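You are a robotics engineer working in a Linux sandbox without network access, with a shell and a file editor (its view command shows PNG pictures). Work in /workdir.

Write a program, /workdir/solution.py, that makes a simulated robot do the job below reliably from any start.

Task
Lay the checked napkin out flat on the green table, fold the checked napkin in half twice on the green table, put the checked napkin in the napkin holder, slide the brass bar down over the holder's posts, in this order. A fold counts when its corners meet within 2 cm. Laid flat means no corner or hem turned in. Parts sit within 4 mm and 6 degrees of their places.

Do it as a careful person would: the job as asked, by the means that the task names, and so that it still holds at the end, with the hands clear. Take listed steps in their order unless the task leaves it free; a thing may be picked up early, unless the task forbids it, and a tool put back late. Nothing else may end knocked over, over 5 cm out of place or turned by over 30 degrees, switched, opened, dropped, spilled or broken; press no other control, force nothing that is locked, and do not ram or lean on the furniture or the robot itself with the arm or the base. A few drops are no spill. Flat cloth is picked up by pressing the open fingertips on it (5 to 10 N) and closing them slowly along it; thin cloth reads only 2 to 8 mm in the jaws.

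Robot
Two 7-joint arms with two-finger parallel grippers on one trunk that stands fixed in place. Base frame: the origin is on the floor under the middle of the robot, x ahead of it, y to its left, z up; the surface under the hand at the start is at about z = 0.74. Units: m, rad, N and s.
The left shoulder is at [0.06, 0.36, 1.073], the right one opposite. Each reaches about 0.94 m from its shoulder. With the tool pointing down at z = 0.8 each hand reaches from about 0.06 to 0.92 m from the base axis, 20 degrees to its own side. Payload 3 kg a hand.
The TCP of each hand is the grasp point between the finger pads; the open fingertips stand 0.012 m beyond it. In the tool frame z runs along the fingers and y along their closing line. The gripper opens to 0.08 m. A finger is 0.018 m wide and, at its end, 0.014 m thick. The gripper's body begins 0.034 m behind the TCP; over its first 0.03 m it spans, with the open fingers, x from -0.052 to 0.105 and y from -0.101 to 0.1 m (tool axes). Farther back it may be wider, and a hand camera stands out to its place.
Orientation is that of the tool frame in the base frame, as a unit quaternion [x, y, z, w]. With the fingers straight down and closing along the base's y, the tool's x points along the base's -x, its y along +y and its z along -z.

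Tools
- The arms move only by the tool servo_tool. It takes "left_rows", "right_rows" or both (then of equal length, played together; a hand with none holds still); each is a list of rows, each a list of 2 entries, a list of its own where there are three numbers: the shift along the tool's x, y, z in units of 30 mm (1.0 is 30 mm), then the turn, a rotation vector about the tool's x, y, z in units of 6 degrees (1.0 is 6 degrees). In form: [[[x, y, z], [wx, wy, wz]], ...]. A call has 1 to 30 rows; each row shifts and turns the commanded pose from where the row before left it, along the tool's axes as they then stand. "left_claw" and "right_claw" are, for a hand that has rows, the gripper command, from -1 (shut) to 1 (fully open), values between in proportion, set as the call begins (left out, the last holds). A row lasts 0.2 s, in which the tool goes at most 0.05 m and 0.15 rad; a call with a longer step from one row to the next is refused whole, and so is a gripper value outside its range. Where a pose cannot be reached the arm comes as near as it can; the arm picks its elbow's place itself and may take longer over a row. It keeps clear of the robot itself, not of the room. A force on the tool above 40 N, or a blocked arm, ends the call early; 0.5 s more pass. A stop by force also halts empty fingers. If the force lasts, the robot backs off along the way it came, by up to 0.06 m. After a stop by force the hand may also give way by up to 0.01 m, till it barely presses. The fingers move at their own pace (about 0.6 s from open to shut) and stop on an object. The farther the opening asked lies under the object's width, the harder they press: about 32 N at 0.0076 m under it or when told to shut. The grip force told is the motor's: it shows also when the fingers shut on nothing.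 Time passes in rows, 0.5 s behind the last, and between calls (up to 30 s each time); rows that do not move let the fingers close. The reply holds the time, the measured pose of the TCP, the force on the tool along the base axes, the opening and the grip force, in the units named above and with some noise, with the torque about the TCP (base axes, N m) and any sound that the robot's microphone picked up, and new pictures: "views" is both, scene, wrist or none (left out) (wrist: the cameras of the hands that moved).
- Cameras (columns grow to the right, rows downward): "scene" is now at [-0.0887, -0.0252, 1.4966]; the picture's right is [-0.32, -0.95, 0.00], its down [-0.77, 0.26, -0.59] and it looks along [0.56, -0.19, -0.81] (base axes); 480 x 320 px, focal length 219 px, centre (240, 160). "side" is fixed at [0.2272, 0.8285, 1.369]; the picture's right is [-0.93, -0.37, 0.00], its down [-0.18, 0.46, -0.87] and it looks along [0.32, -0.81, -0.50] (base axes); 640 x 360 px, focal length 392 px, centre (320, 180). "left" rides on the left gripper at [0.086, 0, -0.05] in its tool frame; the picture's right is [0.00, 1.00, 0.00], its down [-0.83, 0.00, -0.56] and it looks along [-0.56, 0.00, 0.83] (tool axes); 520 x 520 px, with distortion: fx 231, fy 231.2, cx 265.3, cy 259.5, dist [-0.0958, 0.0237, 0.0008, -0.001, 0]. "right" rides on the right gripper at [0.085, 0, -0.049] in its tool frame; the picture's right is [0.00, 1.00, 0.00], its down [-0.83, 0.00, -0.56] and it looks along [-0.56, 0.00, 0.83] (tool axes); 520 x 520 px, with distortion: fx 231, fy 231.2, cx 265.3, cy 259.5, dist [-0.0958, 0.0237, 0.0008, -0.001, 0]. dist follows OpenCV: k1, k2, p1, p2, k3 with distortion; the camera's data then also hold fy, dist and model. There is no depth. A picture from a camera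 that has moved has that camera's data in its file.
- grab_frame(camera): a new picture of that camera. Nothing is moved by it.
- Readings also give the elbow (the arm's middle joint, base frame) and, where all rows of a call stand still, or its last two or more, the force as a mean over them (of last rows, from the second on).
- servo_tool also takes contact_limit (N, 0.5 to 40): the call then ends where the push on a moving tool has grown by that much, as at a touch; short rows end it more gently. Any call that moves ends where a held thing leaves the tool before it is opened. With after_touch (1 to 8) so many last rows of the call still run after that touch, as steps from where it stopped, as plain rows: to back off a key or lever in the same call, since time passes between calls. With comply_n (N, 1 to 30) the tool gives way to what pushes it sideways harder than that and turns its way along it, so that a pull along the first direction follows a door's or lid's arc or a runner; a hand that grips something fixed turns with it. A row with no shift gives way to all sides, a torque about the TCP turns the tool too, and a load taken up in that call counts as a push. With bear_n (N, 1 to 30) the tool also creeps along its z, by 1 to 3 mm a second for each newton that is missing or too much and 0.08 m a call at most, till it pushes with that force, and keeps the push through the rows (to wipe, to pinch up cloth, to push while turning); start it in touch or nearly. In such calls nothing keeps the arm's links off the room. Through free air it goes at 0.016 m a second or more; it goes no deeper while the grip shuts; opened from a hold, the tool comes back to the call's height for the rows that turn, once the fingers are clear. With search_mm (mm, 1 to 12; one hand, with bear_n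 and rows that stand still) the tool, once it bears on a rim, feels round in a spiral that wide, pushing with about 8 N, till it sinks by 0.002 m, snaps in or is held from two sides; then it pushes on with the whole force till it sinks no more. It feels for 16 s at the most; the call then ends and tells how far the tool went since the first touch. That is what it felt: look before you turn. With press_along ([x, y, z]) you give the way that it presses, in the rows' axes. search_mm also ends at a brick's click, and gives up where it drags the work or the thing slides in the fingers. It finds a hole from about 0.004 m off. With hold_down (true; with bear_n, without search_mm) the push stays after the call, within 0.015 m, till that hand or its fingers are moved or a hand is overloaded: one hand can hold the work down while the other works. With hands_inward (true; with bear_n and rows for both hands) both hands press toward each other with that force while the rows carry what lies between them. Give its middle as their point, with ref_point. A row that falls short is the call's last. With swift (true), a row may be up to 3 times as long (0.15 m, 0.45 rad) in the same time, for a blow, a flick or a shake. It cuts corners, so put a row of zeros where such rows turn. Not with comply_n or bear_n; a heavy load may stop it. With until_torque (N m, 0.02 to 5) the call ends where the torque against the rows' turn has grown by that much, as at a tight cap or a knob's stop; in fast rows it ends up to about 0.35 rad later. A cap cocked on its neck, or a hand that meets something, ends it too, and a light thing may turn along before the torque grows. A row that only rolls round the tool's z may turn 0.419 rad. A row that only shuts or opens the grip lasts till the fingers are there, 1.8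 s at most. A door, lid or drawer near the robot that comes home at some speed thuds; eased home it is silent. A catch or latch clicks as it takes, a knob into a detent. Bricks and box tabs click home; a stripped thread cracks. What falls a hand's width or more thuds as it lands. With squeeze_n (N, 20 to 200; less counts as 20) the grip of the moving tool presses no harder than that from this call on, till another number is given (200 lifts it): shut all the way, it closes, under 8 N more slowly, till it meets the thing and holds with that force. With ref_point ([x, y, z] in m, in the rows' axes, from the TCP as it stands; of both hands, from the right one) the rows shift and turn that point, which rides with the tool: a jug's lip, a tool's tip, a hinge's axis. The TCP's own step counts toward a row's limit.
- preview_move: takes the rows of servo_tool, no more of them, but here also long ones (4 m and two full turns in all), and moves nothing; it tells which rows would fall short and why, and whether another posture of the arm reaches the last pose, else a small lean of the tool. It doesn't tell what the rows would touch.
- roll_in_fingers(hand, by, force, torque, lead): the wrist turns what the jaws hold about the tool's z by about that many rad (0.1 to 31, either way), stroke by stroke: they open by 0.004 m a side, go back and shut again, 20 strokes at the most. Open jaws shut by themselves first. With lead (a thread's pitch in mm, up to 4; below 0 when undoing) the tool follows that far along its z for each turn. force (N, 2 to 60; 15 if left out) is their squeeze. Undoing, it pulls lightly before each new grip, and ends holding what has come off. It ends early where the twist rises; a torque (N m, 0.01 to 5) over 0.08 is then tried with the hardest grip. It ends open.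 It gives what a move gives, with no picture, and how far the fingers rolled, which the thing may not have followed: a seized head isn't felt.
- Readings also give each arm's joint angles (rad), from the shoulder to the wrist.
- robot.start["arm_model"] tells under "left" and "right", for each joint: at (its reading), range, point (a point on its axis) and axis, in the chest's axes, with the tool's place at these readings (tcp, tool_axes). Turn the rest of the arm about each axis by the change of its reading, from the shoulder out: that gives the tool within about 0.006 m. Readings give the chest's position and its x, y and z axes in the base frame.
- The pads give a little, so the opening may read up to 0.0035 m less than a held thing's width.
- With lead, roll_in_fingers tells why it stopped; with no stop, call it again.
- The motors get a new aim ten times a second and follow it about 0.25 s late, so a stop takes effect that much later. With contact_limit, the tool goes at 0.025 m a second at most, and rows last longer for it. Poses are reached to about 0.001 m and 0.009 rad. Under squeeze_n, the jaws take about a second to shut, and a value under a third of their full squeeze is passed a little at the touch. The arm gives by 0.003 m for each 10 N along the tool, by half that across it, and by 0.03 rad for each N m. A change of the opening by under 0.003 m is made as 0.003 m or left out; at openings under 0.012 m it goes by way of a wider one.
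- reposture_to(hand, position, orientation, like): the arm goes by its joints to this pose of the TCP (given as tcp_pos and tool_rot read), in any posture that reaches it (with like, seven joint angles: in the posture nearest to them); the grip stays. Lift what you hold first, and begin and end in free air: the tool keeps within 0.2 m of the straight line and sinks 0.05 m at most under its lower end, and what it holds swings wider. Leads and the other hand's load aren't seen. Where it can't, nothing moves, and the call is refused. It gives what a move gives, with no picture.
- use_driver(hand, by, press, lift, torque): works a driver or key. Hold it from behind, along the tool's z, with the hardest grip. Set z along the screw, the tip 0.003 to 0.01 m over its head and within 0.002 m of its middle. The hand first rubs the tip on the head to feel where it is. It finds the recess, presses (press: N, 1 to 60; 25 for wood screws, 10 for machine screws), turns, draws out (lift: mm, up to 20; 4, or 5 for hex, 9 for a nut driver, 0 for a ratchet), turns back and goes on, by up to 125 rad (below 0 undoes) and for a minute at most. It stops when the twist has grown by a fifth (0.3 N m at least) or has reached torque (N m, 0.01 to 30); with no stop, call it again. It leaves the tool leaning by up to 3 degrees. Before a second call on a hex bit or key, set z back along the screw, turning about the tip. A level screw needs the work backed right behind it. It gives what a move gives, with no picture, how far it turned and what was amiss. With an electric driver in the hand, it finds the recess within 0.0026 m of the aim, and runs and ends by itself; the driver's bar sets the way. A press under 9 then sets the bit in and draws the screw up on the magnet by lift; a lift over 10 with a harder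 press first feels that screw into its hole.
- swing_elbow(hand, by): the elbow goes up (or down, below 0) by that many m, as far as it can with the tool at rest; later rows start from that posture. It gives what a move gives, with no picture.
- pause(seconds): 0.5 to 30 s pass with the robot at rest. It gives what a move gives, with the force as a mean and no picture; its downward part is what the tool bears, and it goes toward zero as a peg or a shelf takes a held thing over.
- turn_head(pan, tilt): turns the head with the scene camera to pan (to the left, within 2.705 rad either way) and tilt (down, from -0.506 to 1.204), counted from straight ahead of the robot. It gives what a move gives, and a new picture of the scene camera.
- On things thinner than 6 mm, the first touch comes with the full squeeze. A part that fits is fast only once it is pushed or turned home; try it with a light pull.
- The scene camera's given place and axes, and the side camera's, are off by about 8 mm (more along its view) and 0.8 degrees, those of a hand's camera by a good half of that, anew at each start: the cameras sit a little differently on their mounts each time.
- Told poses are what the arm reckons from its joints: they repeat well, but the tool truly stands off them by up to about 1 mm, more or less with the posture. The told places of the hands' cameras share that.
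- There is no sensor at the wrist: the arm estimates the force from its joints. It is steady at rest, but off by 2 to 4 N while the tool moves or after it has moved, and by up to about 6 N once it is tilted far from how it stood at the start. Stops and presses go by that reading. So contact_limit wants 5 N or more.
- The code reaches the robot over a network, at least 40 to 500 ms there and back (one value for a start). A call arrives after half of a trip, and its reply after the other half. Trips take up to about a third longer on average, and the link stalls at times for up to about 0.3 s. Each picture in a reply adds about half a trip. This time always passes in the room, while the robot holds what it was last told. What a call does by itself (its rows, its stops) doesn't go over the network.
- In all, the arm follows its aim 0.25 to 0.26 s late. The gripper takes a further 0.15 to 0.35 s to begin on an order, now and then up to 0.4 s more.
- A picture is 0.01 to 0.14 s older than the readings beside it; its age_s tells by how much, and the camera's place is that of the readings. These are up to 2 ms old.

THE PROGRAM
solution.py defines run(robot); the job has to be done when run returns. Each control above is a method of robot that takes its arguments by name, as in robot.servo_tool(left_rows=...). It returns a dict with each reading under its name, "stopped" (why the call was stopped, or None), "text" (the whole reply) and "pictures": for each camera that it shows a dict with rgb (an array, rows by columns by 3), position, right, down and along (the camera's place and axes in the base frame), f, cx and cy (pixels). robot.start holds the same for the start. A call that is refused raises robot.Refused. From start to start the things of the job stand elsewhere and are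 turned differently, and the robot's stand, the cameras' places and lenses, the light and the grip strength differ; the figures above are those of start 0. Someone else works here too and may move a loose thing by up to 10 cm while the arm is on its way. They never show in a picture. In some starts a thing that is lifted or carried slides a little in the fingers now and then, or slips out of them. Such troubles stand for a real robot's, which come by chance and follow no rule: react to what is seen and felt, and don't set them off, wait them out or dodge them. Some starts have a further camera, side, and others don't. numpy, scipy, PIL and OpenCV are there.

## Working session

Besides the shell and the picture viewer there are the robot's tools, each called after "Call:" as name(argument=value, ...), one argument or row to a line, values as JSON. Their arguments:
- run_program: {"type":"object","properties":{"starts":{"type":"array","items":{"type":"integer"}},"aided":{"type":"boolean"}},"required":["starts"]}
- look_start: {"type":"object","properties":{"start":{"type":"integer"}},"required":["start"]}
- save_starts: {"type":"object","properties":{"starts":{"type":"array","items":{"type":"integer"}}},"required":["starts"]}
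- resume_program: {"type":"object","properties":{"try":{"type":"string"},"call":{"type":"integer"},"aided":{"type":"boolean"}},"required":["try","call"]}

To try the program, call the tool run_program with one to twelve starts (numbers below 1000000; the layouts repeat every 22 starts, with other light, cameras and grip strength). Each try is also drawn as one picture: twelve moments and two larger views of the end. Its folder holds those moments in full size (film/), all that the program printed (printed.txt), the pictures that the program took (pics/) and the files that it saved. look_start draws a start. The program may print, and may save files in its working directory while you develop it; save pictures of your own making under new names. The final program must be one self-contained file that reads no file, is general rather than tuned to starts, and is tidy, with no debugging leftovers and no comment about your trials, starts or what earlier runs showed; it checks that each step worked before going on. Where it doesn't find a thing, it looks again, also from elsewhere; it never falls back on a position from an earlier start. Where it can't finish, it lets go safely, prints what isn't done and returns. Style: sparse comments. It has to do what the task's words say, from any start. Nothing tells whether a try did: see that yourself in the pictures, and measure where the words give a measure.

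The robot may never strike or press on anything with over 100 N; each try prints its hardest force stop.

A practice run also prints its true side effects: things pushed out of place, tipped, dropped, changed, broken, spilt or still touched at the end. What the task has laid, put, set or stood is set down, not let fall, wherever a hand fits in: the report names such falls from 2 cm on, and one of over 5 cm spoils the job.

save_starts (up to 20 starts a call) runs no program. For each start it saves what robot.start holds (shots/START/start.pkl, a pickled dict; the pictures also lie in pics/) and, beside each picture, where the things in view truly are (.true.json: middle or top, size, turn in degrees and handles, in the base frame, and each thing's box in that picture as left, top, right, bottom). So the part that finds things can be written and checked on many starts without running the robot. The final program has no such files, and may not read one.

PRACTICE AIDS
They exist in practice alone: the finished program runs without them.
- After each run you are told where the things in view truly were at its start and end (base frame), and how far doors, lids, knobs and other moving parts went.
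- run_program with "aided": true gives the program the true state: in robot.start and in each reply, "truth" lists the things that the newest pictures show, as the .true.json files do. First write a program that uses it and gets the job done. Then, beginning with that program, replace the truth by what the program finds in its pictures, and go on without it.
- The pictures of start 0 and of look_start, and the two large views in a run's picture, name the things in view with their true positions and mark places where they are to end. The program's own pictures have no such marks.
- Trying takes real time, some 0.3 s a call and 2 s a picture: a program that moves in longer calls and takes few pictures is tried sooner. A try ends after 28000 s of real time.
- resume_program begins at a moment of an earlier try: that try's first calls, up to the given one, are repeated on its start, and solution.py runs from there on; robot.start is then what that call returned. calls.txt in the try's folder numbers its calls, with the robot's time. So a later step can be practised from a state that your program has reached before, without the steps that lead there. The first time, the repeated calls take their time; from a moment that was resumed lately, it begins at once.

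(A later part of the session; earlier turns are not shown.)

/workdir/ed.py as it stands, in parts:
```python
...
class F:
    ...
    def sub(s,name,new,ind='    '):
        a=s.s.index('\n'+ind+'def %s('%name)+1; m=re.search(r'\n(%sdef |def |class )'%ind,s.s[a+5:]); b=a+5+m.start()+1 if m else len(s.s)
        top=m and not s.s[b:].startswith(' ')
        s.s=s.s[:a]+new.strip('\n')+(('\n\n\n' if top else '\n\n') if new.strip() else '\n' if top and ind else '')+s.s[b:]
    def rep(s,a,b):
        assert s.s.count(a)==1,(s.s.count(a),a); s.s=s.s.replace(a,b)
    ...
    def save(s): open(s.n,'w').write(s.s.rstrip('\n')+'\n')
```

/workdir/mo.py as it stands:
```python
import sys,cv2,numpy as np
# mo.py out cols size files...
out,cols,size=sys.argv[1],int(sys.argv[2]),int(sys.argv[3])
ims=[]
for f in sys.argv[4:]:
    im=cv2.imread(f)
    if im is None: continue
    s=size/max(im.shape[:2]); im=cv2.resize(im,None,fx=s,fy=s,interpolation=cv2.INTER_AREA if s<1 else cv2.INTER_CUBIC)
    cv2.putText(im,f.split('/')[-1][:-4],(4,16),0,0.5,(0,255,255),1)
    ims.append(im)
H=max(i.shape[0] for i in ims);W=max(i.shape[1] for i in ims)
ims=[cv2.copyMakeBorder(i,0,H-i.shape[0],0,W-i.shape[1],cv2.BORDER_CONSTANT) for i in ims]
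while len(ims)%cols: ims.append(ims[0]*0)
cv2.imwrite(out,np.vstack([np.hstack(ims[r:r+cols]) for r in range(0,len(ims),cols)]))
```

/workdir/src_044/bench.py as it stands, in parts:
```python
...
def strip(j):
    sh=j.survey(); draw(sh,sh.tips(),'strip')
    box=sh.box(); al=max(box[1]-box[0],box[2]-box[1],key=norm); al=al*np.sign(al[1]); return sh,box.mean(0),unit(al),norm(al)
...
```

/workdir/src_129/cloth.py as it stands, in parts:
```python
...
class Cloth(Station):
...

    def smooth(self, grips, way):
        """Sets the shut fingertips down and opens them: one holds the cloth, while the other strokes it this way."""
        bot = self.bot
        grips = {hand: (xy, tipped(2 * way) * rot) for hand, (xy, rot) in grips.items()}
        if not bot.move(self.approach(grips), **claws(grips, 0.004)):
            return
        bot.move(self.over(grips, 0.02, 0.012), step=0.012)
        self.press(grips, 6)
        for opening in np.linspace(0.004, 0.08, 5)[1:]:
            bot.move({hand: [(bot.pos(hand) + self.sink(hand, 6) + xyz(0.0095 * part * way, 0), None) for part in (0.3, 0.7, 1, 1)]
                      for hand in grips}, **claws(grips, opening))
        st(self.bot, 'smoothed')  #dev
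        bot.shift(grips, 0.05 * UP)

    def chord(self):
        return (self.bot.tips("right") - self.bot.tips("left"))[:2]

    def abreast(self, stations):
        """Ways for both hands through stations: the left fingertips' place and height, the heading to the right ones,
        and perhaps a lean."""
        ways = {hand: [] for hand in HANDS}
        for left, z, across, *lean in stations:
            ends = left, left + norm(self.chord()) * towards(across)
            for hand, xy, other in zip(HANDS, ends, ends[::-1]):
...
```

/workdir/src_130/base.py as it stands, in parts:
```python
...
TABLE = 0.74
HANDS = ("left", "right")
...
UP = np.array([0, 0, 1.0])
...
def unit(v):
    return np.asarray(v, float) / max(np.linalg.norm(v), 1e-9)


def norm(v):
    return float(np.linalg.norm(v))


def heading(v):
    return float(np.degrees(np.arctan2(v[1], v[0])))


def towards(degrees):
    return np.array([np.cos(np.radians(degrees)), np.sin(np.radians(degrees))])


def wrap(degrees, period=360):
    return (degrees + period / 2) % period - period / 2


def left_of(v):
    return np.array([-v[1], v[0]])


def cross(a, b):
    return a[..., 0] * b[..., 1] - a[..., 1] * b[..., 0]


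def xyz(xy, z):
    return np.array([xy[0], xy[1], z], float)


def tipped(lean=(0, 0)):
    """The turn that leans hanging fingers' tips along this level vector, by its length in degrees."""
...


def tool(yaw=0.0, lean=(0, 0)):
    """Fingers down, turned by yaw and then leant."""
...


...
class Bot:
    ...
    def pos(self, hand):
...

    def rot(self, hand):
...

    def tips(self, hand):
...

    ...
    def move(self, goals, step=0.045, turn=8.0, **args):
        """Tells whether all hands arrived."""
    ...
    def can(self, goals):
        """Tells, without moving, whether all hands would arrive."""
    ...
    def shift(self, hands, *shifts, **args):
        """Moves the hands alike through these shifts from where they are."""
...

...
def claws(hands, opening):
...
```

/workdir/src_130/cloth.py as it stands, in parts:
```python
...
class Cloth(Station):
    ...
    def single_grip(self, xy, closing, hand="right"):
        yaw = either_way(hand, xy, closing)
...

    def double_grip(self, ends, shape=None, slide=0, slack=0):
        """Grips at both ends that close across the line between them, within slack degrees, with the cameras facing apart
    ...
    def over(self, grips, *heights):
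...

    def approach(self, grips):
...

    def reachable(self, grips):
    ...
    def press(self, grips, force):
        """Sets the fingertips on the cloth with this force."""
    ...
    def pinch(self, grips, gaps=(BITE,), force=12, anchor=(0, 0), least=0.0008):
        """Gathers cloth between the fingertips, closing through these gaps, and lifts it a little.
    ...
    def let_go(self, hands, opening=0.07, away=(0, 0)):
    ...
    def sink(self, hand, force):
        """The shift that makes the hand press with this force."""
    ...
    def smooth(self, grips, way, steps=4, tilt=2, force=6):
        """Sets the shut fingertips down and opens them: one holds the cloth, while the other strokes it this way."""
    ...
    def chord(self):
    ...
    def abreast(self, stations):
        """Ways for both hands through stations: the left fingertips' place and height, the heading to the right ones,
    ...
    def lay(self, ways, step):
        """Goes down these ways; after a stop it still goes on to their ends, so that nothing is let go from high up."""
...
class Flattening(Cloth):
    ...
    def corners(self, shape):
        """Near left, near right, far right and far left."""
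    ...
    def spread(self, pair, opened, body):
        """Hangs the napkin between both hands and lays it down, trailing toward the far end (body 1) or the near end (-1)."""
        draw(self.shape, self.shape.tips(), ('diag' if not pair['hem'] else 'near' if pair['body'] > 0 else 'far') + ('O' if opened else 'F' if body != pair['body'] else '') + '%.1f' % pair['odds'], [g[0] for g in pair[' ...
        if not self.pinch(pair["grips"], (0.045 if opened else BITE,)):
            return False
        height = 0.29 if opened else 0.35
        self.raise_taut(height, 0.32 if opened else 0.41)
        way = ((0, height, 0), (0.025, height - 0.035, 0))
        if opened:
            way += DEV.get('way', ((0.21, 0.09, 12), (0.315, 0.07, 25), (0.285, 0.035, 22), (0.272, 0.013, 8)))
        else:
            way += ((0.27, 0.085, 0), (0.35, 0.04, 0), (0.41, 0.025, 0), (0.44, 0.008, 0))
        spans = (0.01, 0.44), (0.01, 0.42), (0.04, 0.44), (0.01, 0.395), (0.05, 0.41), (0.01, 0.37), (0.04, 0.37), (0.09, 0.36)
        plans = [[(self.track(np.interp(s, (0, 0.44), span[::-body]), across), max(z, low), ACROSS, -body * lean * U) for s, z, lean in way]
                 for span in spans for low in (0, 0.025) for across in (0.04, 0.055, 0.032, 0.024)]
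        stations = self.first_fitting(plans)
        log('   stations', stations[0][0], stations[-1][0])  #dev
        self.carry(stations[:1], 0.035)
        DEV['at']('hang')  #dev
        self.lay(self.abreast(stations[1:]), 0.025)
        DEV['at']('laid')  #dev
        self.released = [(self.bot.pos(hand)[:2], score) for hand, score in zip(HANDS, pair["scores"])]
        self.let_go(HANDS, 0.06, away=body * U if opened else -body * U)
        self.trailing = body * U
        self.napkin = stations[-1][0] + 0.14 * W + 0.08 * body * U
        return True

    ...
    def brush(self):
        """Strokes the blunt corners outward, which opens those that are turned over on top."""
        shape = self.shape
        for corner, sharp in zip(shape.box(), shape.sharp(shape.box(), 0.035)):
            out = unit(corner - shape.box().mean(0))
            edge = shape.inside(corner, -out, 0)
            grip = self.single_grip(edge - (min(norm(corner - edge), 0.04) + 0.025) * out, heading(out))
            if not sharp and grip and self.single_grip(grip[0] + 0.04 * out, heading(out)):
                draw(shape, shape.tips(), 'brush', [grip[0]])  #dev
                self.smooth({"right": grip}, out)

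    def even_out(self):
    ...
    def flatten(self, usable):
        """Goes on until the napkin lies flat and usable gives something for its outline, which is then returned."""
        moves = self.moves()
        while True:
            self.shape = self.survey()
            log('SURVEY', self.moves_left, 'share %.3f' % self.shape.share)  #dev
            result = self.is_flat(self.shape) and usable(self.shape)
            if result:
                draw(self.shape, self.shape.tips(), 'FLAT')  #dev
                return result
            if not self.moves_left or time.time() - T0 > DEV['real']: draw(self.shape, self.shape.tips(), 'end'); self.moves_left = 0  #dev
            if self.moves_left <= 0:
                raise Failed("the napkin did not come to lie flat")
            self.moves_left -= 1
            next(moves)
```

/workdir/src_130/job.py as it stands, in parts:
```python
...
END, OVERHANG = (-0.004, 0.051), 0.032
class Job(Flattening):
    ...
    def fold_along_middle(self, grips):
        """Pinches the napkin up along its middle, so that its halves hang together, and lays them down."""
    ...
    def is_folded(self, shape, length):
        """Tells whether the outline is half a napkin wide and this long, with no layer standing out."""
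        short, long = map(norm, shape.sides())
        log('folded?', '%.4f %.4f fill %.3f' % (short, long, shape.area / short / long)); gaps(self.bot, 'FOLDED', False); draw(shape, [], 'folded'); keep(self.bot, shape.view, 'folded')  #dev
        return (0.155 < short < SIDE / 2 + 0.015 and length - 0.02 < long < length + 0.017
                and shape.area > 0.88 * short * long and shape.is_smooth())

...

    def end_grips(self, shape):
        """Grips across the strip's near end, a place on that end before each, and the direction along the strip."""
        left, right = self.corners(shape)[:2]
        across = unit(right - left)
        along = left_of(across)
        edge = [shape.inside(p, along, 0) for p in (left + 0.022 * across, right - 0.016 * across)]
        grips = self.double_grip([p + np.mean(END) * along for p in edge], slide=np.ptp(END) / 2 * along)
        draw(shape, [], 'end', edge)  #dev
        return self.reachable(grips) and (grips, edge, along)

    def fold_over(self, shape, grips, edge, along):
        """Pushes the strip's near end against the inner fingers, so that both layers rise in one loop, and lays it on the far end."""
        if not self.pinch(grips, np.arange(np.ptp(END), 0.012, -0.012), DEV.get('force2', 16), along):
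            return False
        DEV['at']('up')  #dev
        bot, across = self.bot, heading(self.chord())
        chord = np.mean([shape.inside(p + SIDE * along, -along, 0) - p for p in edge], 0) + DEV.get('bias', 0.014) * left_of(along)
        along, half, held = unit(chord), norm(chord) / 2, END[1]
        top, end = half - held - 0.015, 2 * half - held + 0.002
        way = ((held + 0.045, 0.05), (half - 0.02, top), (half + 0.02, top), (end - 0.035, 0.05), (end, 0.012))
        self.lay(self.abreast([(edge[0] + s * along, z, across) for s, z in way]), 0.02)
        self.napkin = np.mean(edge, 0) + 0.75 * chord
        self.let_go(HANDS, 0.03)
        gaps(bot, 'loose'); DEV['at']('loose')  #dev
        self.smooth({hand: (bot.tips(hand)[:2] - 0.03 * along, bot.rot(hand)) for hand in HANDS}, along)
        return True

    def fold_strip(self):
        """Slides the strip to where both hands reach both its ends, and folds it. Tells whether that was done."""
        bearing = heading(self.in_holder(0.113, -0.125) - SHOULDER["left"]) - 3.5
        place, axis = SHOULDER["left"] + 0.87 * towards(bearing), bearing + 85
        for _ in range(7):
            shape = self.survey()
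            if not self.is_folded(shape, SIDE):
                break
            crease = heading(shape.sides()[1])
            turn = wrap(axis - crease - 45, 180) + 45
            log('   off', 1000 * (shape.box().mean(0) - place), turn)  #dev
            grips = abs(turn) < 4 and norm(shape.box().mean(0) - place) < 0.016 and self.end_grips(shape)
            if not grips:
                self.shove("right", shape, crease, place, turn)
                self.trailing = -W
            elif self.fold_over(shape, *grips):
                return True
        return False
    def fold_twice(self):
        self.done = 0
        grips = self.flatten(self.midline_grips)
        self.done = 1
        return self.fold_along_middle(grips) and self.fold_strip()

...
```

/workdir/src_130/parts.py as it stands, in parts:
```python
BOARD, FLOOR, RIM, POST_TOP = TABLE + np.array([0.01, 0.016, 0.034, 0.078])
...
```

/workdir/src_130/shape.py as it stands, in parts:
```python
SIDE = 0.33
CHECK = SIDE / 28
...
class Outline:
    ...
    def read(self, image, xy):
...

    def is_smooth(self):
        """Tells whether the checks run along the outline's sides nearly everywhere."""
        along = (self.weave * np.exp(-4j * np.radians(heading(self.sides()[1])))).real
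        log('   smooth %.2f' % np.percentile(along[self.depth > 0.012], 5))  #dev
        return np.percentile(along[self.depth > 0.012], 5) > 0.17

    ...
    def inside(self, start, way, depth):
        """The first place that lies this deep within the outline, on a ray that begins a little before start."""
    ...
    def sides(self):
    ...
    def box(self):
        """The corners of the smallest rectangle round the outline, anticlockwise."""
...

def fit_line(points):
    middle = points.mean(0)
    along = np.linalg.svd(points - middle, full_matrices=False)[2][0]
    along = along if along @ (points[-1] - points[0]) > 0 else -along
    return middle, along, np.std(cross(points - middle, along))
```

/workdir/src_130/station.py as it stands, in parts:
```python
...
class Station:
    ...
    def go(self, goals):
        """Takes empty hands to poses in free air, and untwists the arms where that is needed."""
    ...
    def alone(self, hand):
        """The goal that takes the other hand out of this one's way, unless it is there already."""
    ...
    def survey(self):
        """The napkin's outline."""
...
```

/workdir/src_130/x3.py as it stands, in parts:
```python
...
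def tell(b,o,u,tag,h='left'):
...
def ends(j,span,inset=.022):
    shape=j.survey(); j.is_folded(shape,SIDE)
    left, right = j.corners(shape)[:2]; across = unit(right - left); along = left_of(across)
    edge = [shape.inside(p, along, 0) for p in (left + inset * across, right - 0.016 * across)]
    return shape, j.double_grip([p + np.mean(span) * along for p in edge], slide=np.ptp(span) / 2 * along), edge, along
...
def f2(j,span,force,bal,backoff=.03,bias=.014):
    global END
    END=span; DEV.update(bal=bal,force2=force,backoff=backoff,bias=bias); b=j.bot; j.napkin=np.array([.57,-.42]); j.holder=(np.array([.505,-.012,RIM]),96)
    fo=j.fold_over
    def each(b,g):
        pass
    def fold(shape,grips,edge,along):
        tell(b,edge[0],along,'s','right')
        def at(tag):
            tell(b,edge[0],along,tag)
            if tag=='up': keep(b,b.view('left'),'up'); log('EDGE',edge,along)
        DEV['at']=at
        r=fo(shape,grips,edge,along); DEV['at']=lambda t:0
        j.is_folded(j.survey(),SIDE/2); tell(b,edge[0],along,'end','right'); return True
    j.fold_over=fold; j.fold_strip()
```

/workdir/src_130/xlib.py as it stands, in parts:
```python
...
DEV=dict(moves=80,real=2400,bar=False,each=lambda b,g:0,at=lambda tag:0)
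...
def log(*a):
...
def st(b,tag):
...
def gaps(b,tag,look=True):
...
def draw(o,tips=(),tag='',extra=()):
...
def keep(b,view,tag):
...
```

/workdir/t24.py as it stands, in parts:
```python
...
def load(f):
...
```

```bash
cd /workdir; python3 t24.py runs/129_* runs/118_* runs/124_* runs/125_* runs/126_* runs/127_* 2>&1 | cut -c1-260; grep -h "GAPS FOLDED" runs/129_*/log.txt | head -40 | cut -c1-150
```

```text
129_start10 mid [168. 167. 199.] crease [170. 174. 179.] far [338. 338. 400.] -> [347. 348. 252.] | before [0, -1, 1] [6, 5, 1] [318, -15, 23] [335, -10, 1] after [341, -16, 8] [333, -6, 15] [320, -23, 6] [325, -17, 1]
129_start10 mid [168. 170. 172.] crease [171. 174. 182.] far [340. 340. 344.] -> [358. 356. 337.] | before [-1, -3, 1] [8, 7, 1] [320, -3, 14] [339, -6, 1] after [350, -10, 13] [332, 1, 15] [327, -10, 5] [335, -4, 1]
129_start11 mid [170. 171. 170.] crease [165. 166. 169.] far [338. 340. 339.] -> [338. 338. 336.] | before [2, 2, 1] [3, 0, 11] [332, -10, 1] [333, -7, 1] after [322, -15, 10] [337, -14, 11] [336, -7, 1] [333, -8, 1]
129_start14 mid [170. 170. 171.] crease [166. 168. 177.] far [339. 339. 342.] -> [340. 339. 330.] | before [0, -1, 5] [9, -6, 9] [332, -9, 1] [336, -13, 1] after [324, -15, 9] [339, -13, 3] [331, -12, 1] [334, -14, 1]
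129_start16 mid [167. 168. 171.] crease [170. 174. 178.] far [336. 337. 342.] -> [352. 353. 336.] | before [0, -3, 2] [2, -4, 1] [324, -9, 1] [335, -4, 5] after [346, -6, 10] [325, -2, 21] [324, -12, 1] [332, -5, 1]
129_start3 mid [166. 169. 169.] crease [170. 172. 175.] far [336. 337. 338.] -> [350. 347. 342.] | before [1, -2, 2] [2, -2, 1] [332, -10, 4] [333, -6, 1] after [351, -12, 5] [337, -14, 10] [321, -18, 1] [322, -13, 1]
129_start4 mid [168. 169. 171.] crease [165. 168. 181.] far [337. 337. 342.] -> [356. 352. 345.] | before [0, -3, 3] [5, 1, 1] [327, -12, 1] [333, -3, 1] after [355, -6, 1] [323, -5, 17] [326, -6, 1] [328, 1, 1]
129_start6 mid [166. 168. 165.] crease [161. 161. 100.] far [334. 336. 331.] -> [333. 333. 320.] | before [1, -3, 1] [1, -3, 2] [330, -14, 5] [332, -15, 7] after [312, -18, 19] [326, -17, 17] [327, -17, 2] [334, -14, 3]
129_start7 mid [170. 168. 168.] crease [160. 166. 175.] far [341. 337. 338.] -> [339. 340. 333.] | before [0, -4, 1] [12, -2, 1] [332, 1, 1] [343, 2, 1] after [331, -19, 13] [306, -19, 5] [327, -2, 1] [337, 2, 1]
118_start1 mid [168. 169. 168.] crease [177. 182. 188.] far [337. 337. 338.] -> [358. 366. 359.] | before [3, -1, 7] [23, 15, 1] [319, 3, 16] [335, 6, 2] after [352, 3, 4] [218, 119, 10] [326, 5, 2] [333, 8, 1]
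118_start10 mid [168. 170. 168.] crease [171. 167. 174.] far [337. 339. 337.] -> [351. 340. 333.] | before [0, -1, 2] [3, -5, 2] [334, -16, 1] [335, -18, 2] after [235, 107, 3] [342, 2, 15] [337, -11, 2] [338, -13, 3]
118_start3 mid [167. 168. 200.] crease [163. 164. 168.] far [336. 338. 400.] -> [334. 339. 331.] | before [-1, 0, 1] [5, -9, 1] [331, -13, 1] [333, -18, 6] after [323, 0, 11] [332, -6, 9] [331, -13, 1] [333, -17, 4]
118_start4 mid [165. 170. 201.] crease [165. 167. 170.] far [336. 339. 400.] -> [339. 338. 336.] | before [-5, 8, 1] [-1, -3, 1] [328, -15, 1] [329, -17, 1] after [331, 3, 13] [336, -4, 13] [326, -14, 1] [325, -16, 1]
118_start5 mid [168. 169. 169.] crease [168. 165. 165.] far [334. 338. 339.] -> [339. 336. 333.] | before [0, -3, 1] [4, 9, 1] [328, -8, 1] [333, -16, 1] after [341, 1, 1] [335, 11, 6] [330, -7, 1] [334, -12, 1]
118_start6 mid [164. 166. 199.] crease [163. 165. 169.] far [331. 333. 400.] -> [334. 340. 337.] | before [0, -1, 1] [4, -7, 1] [317, -7, 1] [329, -19, 3] after [321, -6, 13] [322, -11, 13] [326, -8, 1] [335, -15, 9]
118_start7 mid [166. 167. 201.] crease [158. 139. 173.] far [334. 336. 400.] -> [333. 337. 288.] | before [0, -3, 1] [7, 3, 15] [327, -27, 4] [333, -19, 1] after [129, 114, 1] [285, 21, 15] [325, -24, 5] [331, -20, 1]
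118_start8 mid [170. 167. 167.] crease [183. 187. 192.] far [339. 336. 335.] -> [351. 357. 360.] | before [6, 0, 18] [22, 11, 1] [333, 2, 2] [338, 4, 1] after [348, 2, 3] [193, 120, 14] [339, -9, 1] [342, -7, 1]
118_start9 mid [169. 170. 201.] crease [175. 179. 185.] far [340. 338. 400.] -> [334. 337. 303.] | before [1, 0, 8] [5, -10, 4] [327, -12, 1] [334, -14, 3] after [206, 62, 14] [327, -7, 18] [325, -14, 1] [329, -15, 2]
124_start10 mid [168. 170. 169.] crease [162. 165. 100.] far [337. 340. 339.] -> [340. 341. 334.] | before [-1, 1, 2] [2, -4, 2] [333, -13, 1] [336, -16, 2] after [327, -9, 5] [339, -12, 13] [330, -17, 1] [335, -17, 1]
125_start10 mid [166. 170. 168.] crease [162. 142. 174.] far [336. 339. 337.] -> [334. 340. 290.] | before [-2, 4, 2] [1, -1, 2] [333, -12, 1] [334, -15, 2] after [134, 105, 2] [268, -13, 15] [326, -18, 2] [328, -19, 3]
126_start10 mid [166. 170. 168.] crease [163. 151. 186.] far [336. 339. 337.] -> [334. 342. 295.] | before [-2, 4, 2] [1, -1, 2] [333, -12, 1] [334, -15, 2] after [143, 127, 2] [268, -13, 13] [325, -22, 2] [326, -23, 4]
127_start10 mid [168. 170. 168.] crease [162. 170. 180.] far [338. 340. 338.] -> [341. 345. 293.] | before [0, 2, 2] [2, -4, 2] [334, -14, 1] [336, -16, 2] after [202, 65, 5] [334, -17, 12] [326, -22, 1] [326, -23, 2]
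   GAPS FOLDED max 17 21[-4, 17, -23] 30[-8, 5, 0] top 0.764 at [0.563, -0.409]
   GAPS FOLDED max 17 21[17, 2, -22] 30[6, 5, 0] top 0.763 at [0.663, -0.269]
   GAPS FOLDED max 22 10[-21, -4, -2] 20[-16, 1, -7] 21[5, 6, -5] 30[-6, 10, 7] 31[15, 15, 9] 32[10, 9, 14] top 0.765 at [0.734, -0.215]
   GAPS FOLDED max 23 10[5, -22, -3] 20[-1, -16, -8] 21[-6, 6, -5] 30[-10, -7, 6] 31[-15, 15, 9] 32[-9, 9, 14] top 0.765 at [0.742, -0.016]
   GAPS FOLDED max 19 21[4, 18, -13] 30[-11, 8, 0] top 0.757 at [0.563, -0.409]
   GAPS FOLDED max 19 21[18, -6, -13] 30[10, 8, 0] top 0.757 at [0.66, -0.268]
   GAPS FOLDED max 23 10[-23, 4, -8] 20[-14, 9, -12] 21[9, 5, -4] 30[-16, 13, 2] 31[7, 10, 10] 32[-2, 5, 14] top 0.766 at [0.735, -0.216]
   GAPS FOLDED max 4 21[2, 0, 0] 30[3, 3, 10] top 0.757 at [0.564, -0.435]
   GAPS FOLDED max 3 21[-1, -3, 0] 30[1, -2, 10] top 0.756 at [0.6, -0.323]
   GAPS FOLDED max 16 10[11, 6, -9] 20[14, 8, -9] 21[3, 1, 0] 30[15, 0, 1] 31[4, -6, 10] 32[1, -7, 10] top 0.756 at [0.672, -0.279]
   GAPS FOLDED max 16 10[-8, 12, -9] 20[-9, 14, -9] 21[-1, 2, 0] 30[0, 15, 1] 31[7, 3, 10] 32[8, 2, 10] top 0.756 at [0.696, -0.071]
   GAPS FOLDED max 15 10[-11, 7, -9] 20[-13, 8, -9] 21[-2, 1, 0] 30[-7, 13, 1] 31[4, 6, 10] 32[5, 5, 10] top 0.756 at [0.696, -0.072]
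   GAPS FOLDED max 9 10[5, 8, 5] 32[-4, -4, 0] top 0.756 at [0.559, -0.399]
   GAPS FOLDED max 10 10[7, -6, 4] 32[-3, 4, 0] top 0.756 at [0.662, -0.27]
   GAPS FOLDED max 15 10[15, -1, -6] 20[10, -1, -8] 21[-4, 0, -2] 30[7, 2, -8] 31[-8, 3, -2] 32[-4, 3, 0] top 0.753 at [0.728, -0.218]
   GAPS FOLDED max 14 10[0, 14, -6] 20[1, 10, -9] 21[1, -4, -3] 30[-2, 7, -9] 31[-2, -8, -3] 32[-3, -4, 0] top 0.753 at [0.746, -0.02]
   GAPS FOLDED max 14 10[-8, 12, -7] 20[-5, 8, -9] 21[3, -4, -2] 30[-5, 4, -9] 31[2, -8, -2] 32[-1, -4, 0] top 0.753 at [0.746, -0.022]
   GAPS FOLDED max 11 10[6, -10, -4] 32[0, 2, -2] top 0.757 at [0.56, -0.435]
   GAPS FOLDED max 12 10[-11, -4, -4] 32[3, -1, -1] top 0.756 at [0.597, -0.324]
   GAPS FOLDED max 23 10[-8, -6, 0] 20[14, -2, 9] 21[22, 4, 9] 30[-7, 3, 20] 31[1, 9, 20] 32[-21, 6, 11] top 0.764 at [0.676, -0.277]
   GAPS FOLDED max 22 10[19, -12, -3] 32[4, 8, -4] top 0.757 at [0.56, -0.412]
   GAPS FOLDED max 4 10[-2, 0, 0] 32[4, -1, 3] top 0.756 at [0.566, -0.411]
   GAPS FOLDED max 4 10[1, 0, -1] 32[-1, -4, 3] top 0.755 at [0.628, -0.297]
   GAPS FOLDED max 31 10[-14, 0, 5] 20[-29, 2, -4] 21[-15, 2, -9] 30[-31, -3, -4] 31[-16, -3, -9] 32[-1, -5, 0] top 0.757 at [0.701, -0.245]
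   GAPS FOLDED max 10 10[-5, 4, -1] 32[8, -6, 0] top 0.756 at [0.563, -0.434]
   GAPS FOLDED max 11 10[5, 4, -2] 32[-7, -9, 0] top 0.756 at [0.598, -0.324]
   GAPS FOLDED max 32 10[-32, 3, 16] 20[-27, 8, 0] 21[5, 6, -16] 30[-29, 1, 0] 31[3, -2, -16] 32[-2, -8, 0] top 0.763 at [0.679, -0.282]
   GAPS FOLDED max 4 21[1, 4, 2] 30[0, 1, 2] top 0.754 at [0.564, -0.406]
   GAPS FOLDED max 3 21[3, -1, 2] 30[0, 0, 1] top 0.753 at [0.656, -0.269]
   GAPS FOLDED max 23 10[15, -2, -17] 20[23, 1, -16] 21[8, 2, 1] 30[14, -1, -2] 31[-1, 0, 15] 32[-9, -2, 14] top 0.759 at [0.721, -0.219]
   GAPS FOLDED max 12 10[-5, 10, 0] 32[1, -12, 0] top 0.754 at [0.563, -0.402]
   GAPS FOLDED max 11 10[11, 0, 0] 32[-11, 0, 0] top 0.753 at [0.627, -0.294]
   GAPS FOLDED max 37 10[-25, 3, -8] 20[9, 19, -12] 21[33, 17, -4] 30[-1, 17, -12] 31[23, 14, -4] 32[-10, -2, 0] top 0.761 at [0.696, -0.245]
```

```bash
cd /workdir; cat ed.py; python3 - <<'EOF'
from ed import F
s=F('shape')
s.sub('is_smooth','''    def rucks(self):
        """The places where the checks are out of step with the rest, as on a ridge or a turned hem, unless they are few."""
        runs, along = np.mgrid[-0.18:0.18:0.0015, -0.18:0.18:0.0015], unit(self.sides()[1])
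        xy = self.box().mean(0) + np.moveaxis(runs, 0, -1) @ [along, left_of(along)]
        stripes, depth = self.read(self.stripes, xy), self.read(self.depth, xy)
        detunings = np.exp(-1j * np.outer(np.arange(-40, 41, 2), runs[0, :, 0]))
        odd = np.zeros(depth.shape, bool)
        for run, sigma in zip(runs, ((8, 2), (2, 8))):
            wave = blur_within(depth > 0.004, stripes, sigma)
            wave = blur_within(depth > 0.004, (stripes - wave) * np.exp(-1j * np.pi * run / CHECK), sigma)
            fits = detunings @ (wave * (depth > 0.015)) @ detunings.T
            i, j = np.unravel_index(abs(fits).argmax(), fits.shape)
            odd |= (wave * np.outer(detunings[i], detunings[j]) / fits[i, j]).real < 0
        places = xy[odd & (depth > 0.012)]
        log('   rucks %.1f cm2' % (len(places) * 0.0225))  #dev
        return places if len(places) * 0.0015 ** 2 > 0.0004 else places[:0]
''')
s.rep('''def fit_line(points):''','''def blur_within(mask, image, sigma):
    return ndimage.gaussian_filter(image * mask, sigma) / (ndimage.gaussian_filter(mask * 1.0, sigma) + 1e-6)


def fit_line(points):''')
s.save()
c=F('cloth')
c.sub('smooth','''    def smooth(self, grips, way):
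        """Sets the shut fingertips down and opens them: one holds the cloth, while the other strokes it this way."""
        bot, force, steps = self.bot, 6, 12
        grips = {hand: (xy, tipped(2 * way) * rot) for hand, (xy, rot) in grips.items()}
        if not bot.move(self.approach(grips), **claws(grips, 0.004)):
            return
        bot.move(self.over(grips, 0.02, 0.012), step=0.012)
        self.press(grips, force)
        for opening in np.linspace(0.004, 0.08, steps + 1)[1:]:
            bot.move({hand: [(bot.pos(hand) + self.sink(hand, force) + xyz(0.038 / steps * part * way, 0), None) for part in (0.7, 1)]
                      for hand in grips}, **claws(grips, opening))
        st(self.bot, 'smoothed')  #dev
        bot.shift(grips, 0.05 * UP)

    def smooth_at(self, xy, way):
        """Smooths from this place on with the right hand, and tells whether it reaches."""
        grip = self.single_grip(xy, heading(way))
        if not grip or not self.single_grip(xy + 0.04 * way, heading(way)):
            return False
        self.go(self.alone("right"))
        self.smooth({"right": grip}, way)
        return True
''')
c.rep('''            edge = shape.inside(corner, -out, 0)
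            grip = self.single_grip(edge - (min(norm(corner - edge), 0.04) + 0.025) * out, heading(out))
            if not sharp and grip and self.single_grip(grip[0] + 0.04 * out, heading(out)):
                draw(shape, shape.tips(), 'brush', [grip[0]])  #dev
                self.smooth({"right": grip}, out)
''','''            edge = shape.inside(corner, -out, 0)
            if not sharp:
                draw(shape, shape.tips(), 'brush', [edge])  #dev
                self.smooth_at(edge - (min(norm(corner - edge), 0.04) + 0.025) * out, out)
''')
c.rep("DEV.get('way', ((0.21, 0.09, 12), (0.315, 0.07, 25), (0.285, 0.035, 22), (0.272, 0.013, 8)))","((0.21, 0.09, 12), (0.315, 0.07, 25), (0.285, 0.035, 22), (0.272, 0.013, 8))")
c.save()
j=F('job')
j.sub('is_folded','''    def is_folded(self, shape, length, slack=0):
        """Tells whether the outline is half a napkin wide and this long, with no layer standing out."""
        short, long = map(norm, shape.sides())
        if not slack: log('folded?', '%.4f %.4f fill %.3f' % (short, long, shape.area / short / long)); gaps(self.bot, 'FOLDED', False); keep(self.bot, shape.view, 'folded')  #dev
        return (0.155 < short < SIDE / 2 + 0.015 + slack and length - 0.02 < long < length + 0.017 + slack
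                and shape.area > 0.88 * (short - slack) * long)

    def ironed(self, length, out):
        """The outline of the napkin folded to this length, once its rucks are stroked out, away from the crease; else None."""
        for share in (0.5, 0.2, 0.8, 0.35, 0.65, None):
            shape = self.survey()
            rucks = shape.rucks()
            draw(shape, [], 'folded', rucks[::60])  #dev
            if not len(rucks):
                return shape if self.is_folded(shape, length) else None
            self.is_folded(shape, length)  #dev
            if not share or not self.is_folded(shape, length, 0.02):
                return None
            spot = rucks[np.argsort(rucks @ left_of(out))[int(share * len(rucks))]]
            way = unit(spot - shape.centre + 0.3 * out)
            behind = ((spot - rucks) @ way)[abs(cross(rucks - spot, way)) < 0.012]
            if not self.smooth_at(shape.inside(spot - (behind[behind < 0.06].max() + 0.03) * way, way, 0.018), way):
                return None
''')
j.sub('end_grips','''    def end_grips(self, shape):
        """Grips across the strip's near end, the places on that end before them, and the direction along the strip."""
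        left, right, far, _ = self.corners(shape)
        along = unit(far - right)
        crease = [shape.inside(right + share * (far - right), left_of(along), 0) for share in (0.12, 0.88)]
        along = unit(crease[1] - crease[0])
        right = crease[0] + ((right - crease[0]) @ along) * along
        edge = [shape.inside(p, along, 0) for p in (left - 0.022 * left_of(along), right + 0.018 * left_of(along))]
        grips = self.double_grip([p + np.mean(END) * along for p in edge], slide=np.ptp(END) / 2 * along)
        draw(shape, [], 'end', edge)  #dev
        return self.reachable(grips) and (grips, edge, along)
''')
j.sub('fold_over','''    def fold_over(self, shape, grips, edge, along):
        """Pushes the strip's near end against the inner fingers, so that both layers rise in one loop, and lays it on the far end."""
        if not self.pinch(grips, np.arange(np.ptp(END), 0.012, -0.012), 16, along):
            return False
        DEV['at']('up')  #dev
        lengths = np.clip([norm(shape.inside(p + SIDE * along, -along, 0) - p) for p in edge], SIDE - 0.004, SIDE + 0.016)
        half, held, across = lengths[0] / 2, END[1], heading(self.chord())
        turn = wrap(heading(self.chord() + (lengths[1] - lengths[0]) * along) - across)
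        log('   lengths', lengths * 1000, 'turn %.1f' % turn)  #dev
        top, end = half - held - 0.015, 2 * half - held - 0.002
        way = ((held + 0.045, 0.05, 0), (half - 0.02, top, 0), (half + 0.02, top, 0), (end - 0.035, 0.05, 8), (end, 0.014, 15))
        self.lay(self.abreast([(edge[0] + s * along, z, across + turn * s / end, -lean * along) for s, z, lean in way]), 0.02)
        self.napkin = np.mean(edge, 0) + 1.5 * half * along
        laid = {hand: (self.bot.tips(hand)[:2], tipped(15 * along) * self.bot.rot(hand)) for hand in HANDS}
        self.let_go(HANDS, 0.03, away=along)
        gaps(self.bot, 'loose'); DEV['at']('loose')  #dev
        for back in (0.065, 0.025):
            self.smooth({hand: (xy - back * along, rot) for hand, (xy, rot) in laid.items()}, along)
            gaps(self.bot, 'smoothed'); DEV['at']('smoothed')  #dev
        out = unit(along + left_of(along))
        self.smooth_at(laid["left"][0] + (held - 0.022) * along - 0.03 * out, out)
        return True

    def ends_meet(self):
        """Tells whether the twice folded napkin lies smooth, with its open side hardly longer than half a hem."""
        shape = self.ironed(SIDE / 2, U)
        if not shape:
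            return False
        near, _, _, far = self.corners(shape)
        along = unit(far - near)
        a, b = (shape.inside(p - 0.02 * left_of(along), way, 0) for p, way in ((near, along), (far, -along)))
        log('   open side %.4f' % norm(b - a))  #dev
        return norm(b - a) < SIDE / 2 + DEV.get('open', 0.013)  #dev=return norm(b - a) < SIDE / 2 + 0.013
''')
j.rep('''            shape = self.survey()
            if not self.is_folded(shape, SIDE):
                break
''','''            shape = self.ironed(SIDE, self.trailing)
            if not shape:
                break
''')
j.rep('''self.fold_along_middle(grips) and self.fold_strip()''','''self.fold_along_middle(grips) and self.fold_strip() and self.ends_meet()''')
j.rep('''            shape = self.survey()
            if not self.is_folded(shape, SIDE / 2):
                return False
''','''            shape = self.ironed(SIDE / 2, -towards(facing))
            if not shape:
                return False
''')
j.rep("and shape.is_smooth()","and not len(shape.rucks())")
j.save()
EOF
grep -n "is_smooth\|DEV.get" src/{shape,cloth,job}.py | cut -c1-150
cat >> src/x3.py <<'EOF'
def g2(j):
    b=j.bot; j.napkin=np.array([.57,-.42]); j.holder=(np.array([.505,-.012,RIM]),96); j.trailing=U
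    for yaw in (0,-180):
      for e in ((.667,.3),(.717,.3),(.667,.25)):
        e=np.array(e); rot=tool(yaw,-80*Y); p=xyz(e+.005*Y,TABLE+.004)-rot.apply(.012*UP)
        way=[(p + xyz(s * Y, z), tool(yaw, -lean * Y)) for s, z, lean in ((0.02, 0.16, 40), (0.06, 0.06, 80), (0.045, 0, 80),(0,0,80))]+[(p + xyz(-s * Y, z), tool(yaw, -lean * Y)) for s, z, lean in ((0, 0.02, 70), (0.01, 0.06, 45), (0.04, 0.125, 15), (0.11, 0.19, 0))]
        log('   AT can',yaw,e,b.can({'left':[(xyz(e-.08*Y,TABLE+.2),tool(-65))]+way}))
    fo=j.fold_over
    def fold(shape,grips,edge,along):
        tell(b,edge[0],along,'s','right')
        DEV['at']=lambda tag:tell(b,edge[0],along,tag)
        r=fo(shape,grips,edge,along); DEV['at']=lambda t:0
        log('   AT meet',j.ends_meet()); tell(b,edge[0],along,'end','right'); return True
    j.fold_over=fold; j.fold_strip()
EOF
sh q.sh 'g2(j)'; python3 mk.py x2 x3 guard; grep -n "NEAR=\|MOUNT=" src/x2.py
```

```text
import re
class F:
    def __init__(s,n): s.n='/workdir/src/%s.py'%n; s.s=open(s.n).read()
    def sub(s,name,new,ind='    '):
        a=s.s.index('\n'+ind+'def %s('%name)+1; m=re.search(r'\n(%sdef |def |class )'%ind,s.s[a+5:]); b=a+5+m.start()+1 if m else len(s.s)
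        top=m and not s.s[b:].startswith(' ')
        s.s=s.s[:a]+new.strip('\n')+(('\n\n\n' if top else '\n\n') if new.strip() else '\n' if top and ind else '')+s.s[b:]
    def rep(s,a,b):
        assert s.s.count(a)==1,(s.s.count(a),a); s.s=s.s.replace(a,b)
    def add(s,new): s.s=s.s.rstrip('\n')+'\n\n'+new.strip('\n')+'\n'
    def save(s): open(s.n,'w').write(s.s.rstrip('\n')+'\n')
src/job.py:118:        return norm(b - a) < SIDE / 2 + DEV.get('open', 0.013)  #dev=return norm(b - a) < SIDE / 2 + 0.013
```

```bash
cd /workdir; cat > t28.py <<'EOF'
exec(open('t24.py').read().split("if __name__")[0])
import time
for f in sorted(sum([glob.glob(p) for p in sys.argv[1:]],[])):
    s,n=load(f)
    if not s or not s.found: continue
    k=np.array(n['own_corners']); mx=1000*max(norm((p-q)[:2]) for p in k for q in k if norm(p-q)<.25)
    t=time.time(); r=s.rucks(); print(f[5:-4],'%.0f'%mx,'long %.0f'%(1000*norm(s.sides()[1])),'rucks %.1f'%(len(r)*.0225),'%.2fs'%(time.time()-t))
EOF
python3 t28.py 'runs/129*/k*_folded.pkl' 'runs/129*/k*_in.pkl' 'runs/118*/k*_in.pkl' | paste - - | cut -c1-150
```

```text
118_start3/k05_in 33 long 163 rucks 0.0 0.03s	118_start4/k05_in 13 long 168 rucks 0.0 0.03s
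118_start5/k05_in 16 long 166 rucks 0.0 0.03s	118_start6/k05_in 33 long 174 rucks 14.2 0.03s
129_start10/k00_folded 17 long 344 rucks 0.0 0.03s	129_start10/k01_folded 17 long 347 rucks 0.0 0.03s
129_start10/k02_folded 22 long 178 rucks 8.9 0.03s	129_start10/k03_folded 23 long 181 rucks 15.5 0.03s
129_start10/k04_folded 19 long 344 rucks 0.0 0.03s	129_start10/k05_folded 19 long 346 rucks 0.0 0.03s
129_start10/k06_folded 23 long 188 rucks 41.7 0.03s	129_start11/k00_folded 4 long 344 rucks 0.0 0.03s
129_start11/k01_folded 3 long 345 rucks 0.0 0.03s	129_start11/k02_folded 16 long 176 rucks 0.0 0.03s
129_start11/k03_folded 16 long 177 rucks 0.0 0.03s	129_start11/k04_folded 15 long 176 rucks 0.0 0.03s
129_start11/k05_in 18 long 159 rucks 0.0 0.03s	129_start14/k00_folded 9 long 345 rucks 0.0 0.03s
129_start14/k01_folded 10 long 345 rucks 0.0 0.03s	129_start14/k02_folded 15 long 176 rucks 0.0 0.03s
129_start14/k03_folded 14 long 177 rucks 0.0 0.03s	129_start14/k04_folded 14 long 176 rucks 0.0 0.03s
129_start14/k05_in 10 long 159 rucks 0.0 0.03s	129_start16/k00_folded 11 long 344 rucks 0.0 0.03s
129_start16/k01_folded 12 long 343 rucks 0.0 0.03s	129_start16/k02_folded 23 long 186 rucks 25.2 0.03s
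129_start2/k00_folded 22 long 348 rucks 5.0 0.03s	129_start3/k00_folded 4 long 346 rucks 0.0 0.03s
129_start3/k01_folded 4 long 344 rucks 0.0 0.03s	129_start3/k02_folded 31 long 184 rucks 0.0 0.03s
129_start4/k00_folded 10 long 345 rucks 0.0 0.03s	129_start4/k01_folded 11 long 344 rucks 0.0 0.03s
129_start4/k02_folded 32 long 192 rucks 15.8 0.03s	129_start6/k00_folded 4 long 342 rucks 0.0 0.03s
129_start6/k01_folded 3 long 344 rucks 0.0 0.03s	129_start6/k02_folded 23 long 177 rucks 5.8 0.03s
129_start7/k00_folded 12 long 346 rucks 0.0 0.03s	129_start7/k01_folded 11 long 345 rucks 0.0 0.03s
129_start7/k02_folded 37 long 193 rucks 6.6 0.03s	
```

Call:
resume_program(
  try="118_start10",
  call=238,
  aided=true,
)

```text
start 10: the program ran to its end; ended at 758 s after 218 calls; force stops 1, the hardest at 40 N; side effects: none; picture: runs/131_start10/film.png
truly, at the start (base frame, m): checked napkin middle [0.623, -0.721, 0.76], its own corners [[0.719, -0.656, 0.741], [0.673, -0.779, 0.757], [0.659, -0.769, 0.754], [0.512, -0.626, 0.741]], 28% lying open; green table top [0.646, -0.3, 0.74], turned -90.0 degrees; napkin holder top [0.492, -0.02, 0.756], turned -90.0 degrees; brass bar middle [0.316, 0.005, 0.757], turned -76.0 degrees; napkin holder middle [0.492, -0.02, 0.784], turned -90.0 degrees; slim maple board middle [0.455, -0.02, 0.745], turned -90.0 degrees
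truly, at the end (base frame, m): checked napkin middle [0.742, -0.201, 0.743], its own corners [[0.758, -0.086, 0.741], [0.752, -0.097, 0.749], [0.748, -0.096, 0.749], [0.757, -0.088, 0.741]], 27% lying open; green table top [0.646, -0.3, 0.74], turned -90.0 degrees; napkin holder top [0.508, -0.011, 0.756], turned -83.0 degrees; brass bar middle [0.316, 0.005, 0.757], turned -76.0 degrees; napkin holder middle [0.508, -0.011, 0.784], turned -83.0 degrees
```

```bash
cd /workdir; grep -E "AT|lengths|rucks|open side|folded\?|CRASH|!!|PREVIEW" runs/131_start10/log.txt | cut -c1-220; ls runs/131_start10/*.png; python3 mo.py /tmp/m.png 4 360 runs/131_start10/s0*.png runs/131_start10/d*folded.png
```

```text
   AT can 0 [0.667 0.3  ] True
   AT can 0 [0.717 0.3  ] True
   AT can 0 [0.667 0.25 ] True
   AT can -180 [0.667 0.3  ] True
   AT can -180 [0.717 0.3  ] True
   AT can -180 [0.667 0.25 ] True
   rucks 0.6 cm2
folded? 0.1753 0.3427 fill 0.969
   rucks 1.3 cm2
folded? 0.1767 0.3433 fill 0.961
   AT s [338, 28, 2] [5, 25, 2] [2, 21, 2] [337, 25, 1] tips [342, 577, 256] g 0.0798 0.0798
   AT up [335, 29, 2] [68, 22, 27] [68, 20, 23] [334, 27, 1] tips [70, 0, 22] g 0.0042 0.0042
   lengths [341. 342.] turn 0.5
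   !! 37 servo_tool 493.6 right hand out of reach, approached as far as the arm can: row 17 (row 17: the arm is stretched; short by 0.01 m and 0.07 rad)
   !! 38 servo_tool 495.2 right hand out of reach, approached as far as the arm can: row 1 (row 1: the arm is stretched; short by 0.012 m and 0.07 rad)
   !! 40 servo_tool 497.4 right hand out of reach, approached as far as the arm can: row 1 (row 1: the arm is stretched; short by 0.017 m and 0.0 rad)
   AT loose [336, 28, 2] [310, 25, 21] [307, 22, 20] [334, 27, 1] tips [296, 0, 34] g 0.03 0.0303
   AT smoothed [335, 27, 3] [313, 23, 20] [309, 20, 19] [332, 25, 1] tips [254, 1, 71] g 0.0801 0.0801
   AT smoothed [332, 27, 2] [321, 23, 13] [316, 22, 11] [330, 26, 1] tips [294, 1, 53] g 0.0798 0.0801
   rucks 10.0 cm2
folded? 0.1753 0.1774 fill 0.969
   rucks 9.3 cm2
folded? 0.1759 0.1773 fill 0.970
   rucks 8.5 cm2
folded? 0.1751 0.1770 fill 0.971
   rucks 8.5 cm2
folded? 0.1755 0.1769 fill 0.973
   rucks 7.4 cm2
folded? 0.1754 0.1772 fill 0.971
   rucks 7.0 cm2
folded? 0.1753 0.1769 fill 0.974
   AT meet False
   AT end [323, 27, 1] [311, 22, 9] [309, 25, 9] [321, 26, 1] tips [340, 578, 257] g 0.0798 0.0801
runs/131_start10/d00_folded.png
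runs/131_start10/d01_folded.png
runs/131_start10/d02_end.png
runs/131_start10/d03_folded.png
runs/131_start10/d04_folded.png
runs/131_start10/d05_folded.png
runs/131_start10/d06_folded.png
runs/131_start10/d07_folded.png
runs/131_start10/d08_folded.png
runs/131_start10/film.png
runs/131_start10/s00_s.png
runs/131_start10/s01_up.png
runs/131_start10/s02_loose.png
runs/131_start10/s03_smoothed.png
runs/131_start10/s04_smoothed.png
runs/131_start10/s05_end.png
```

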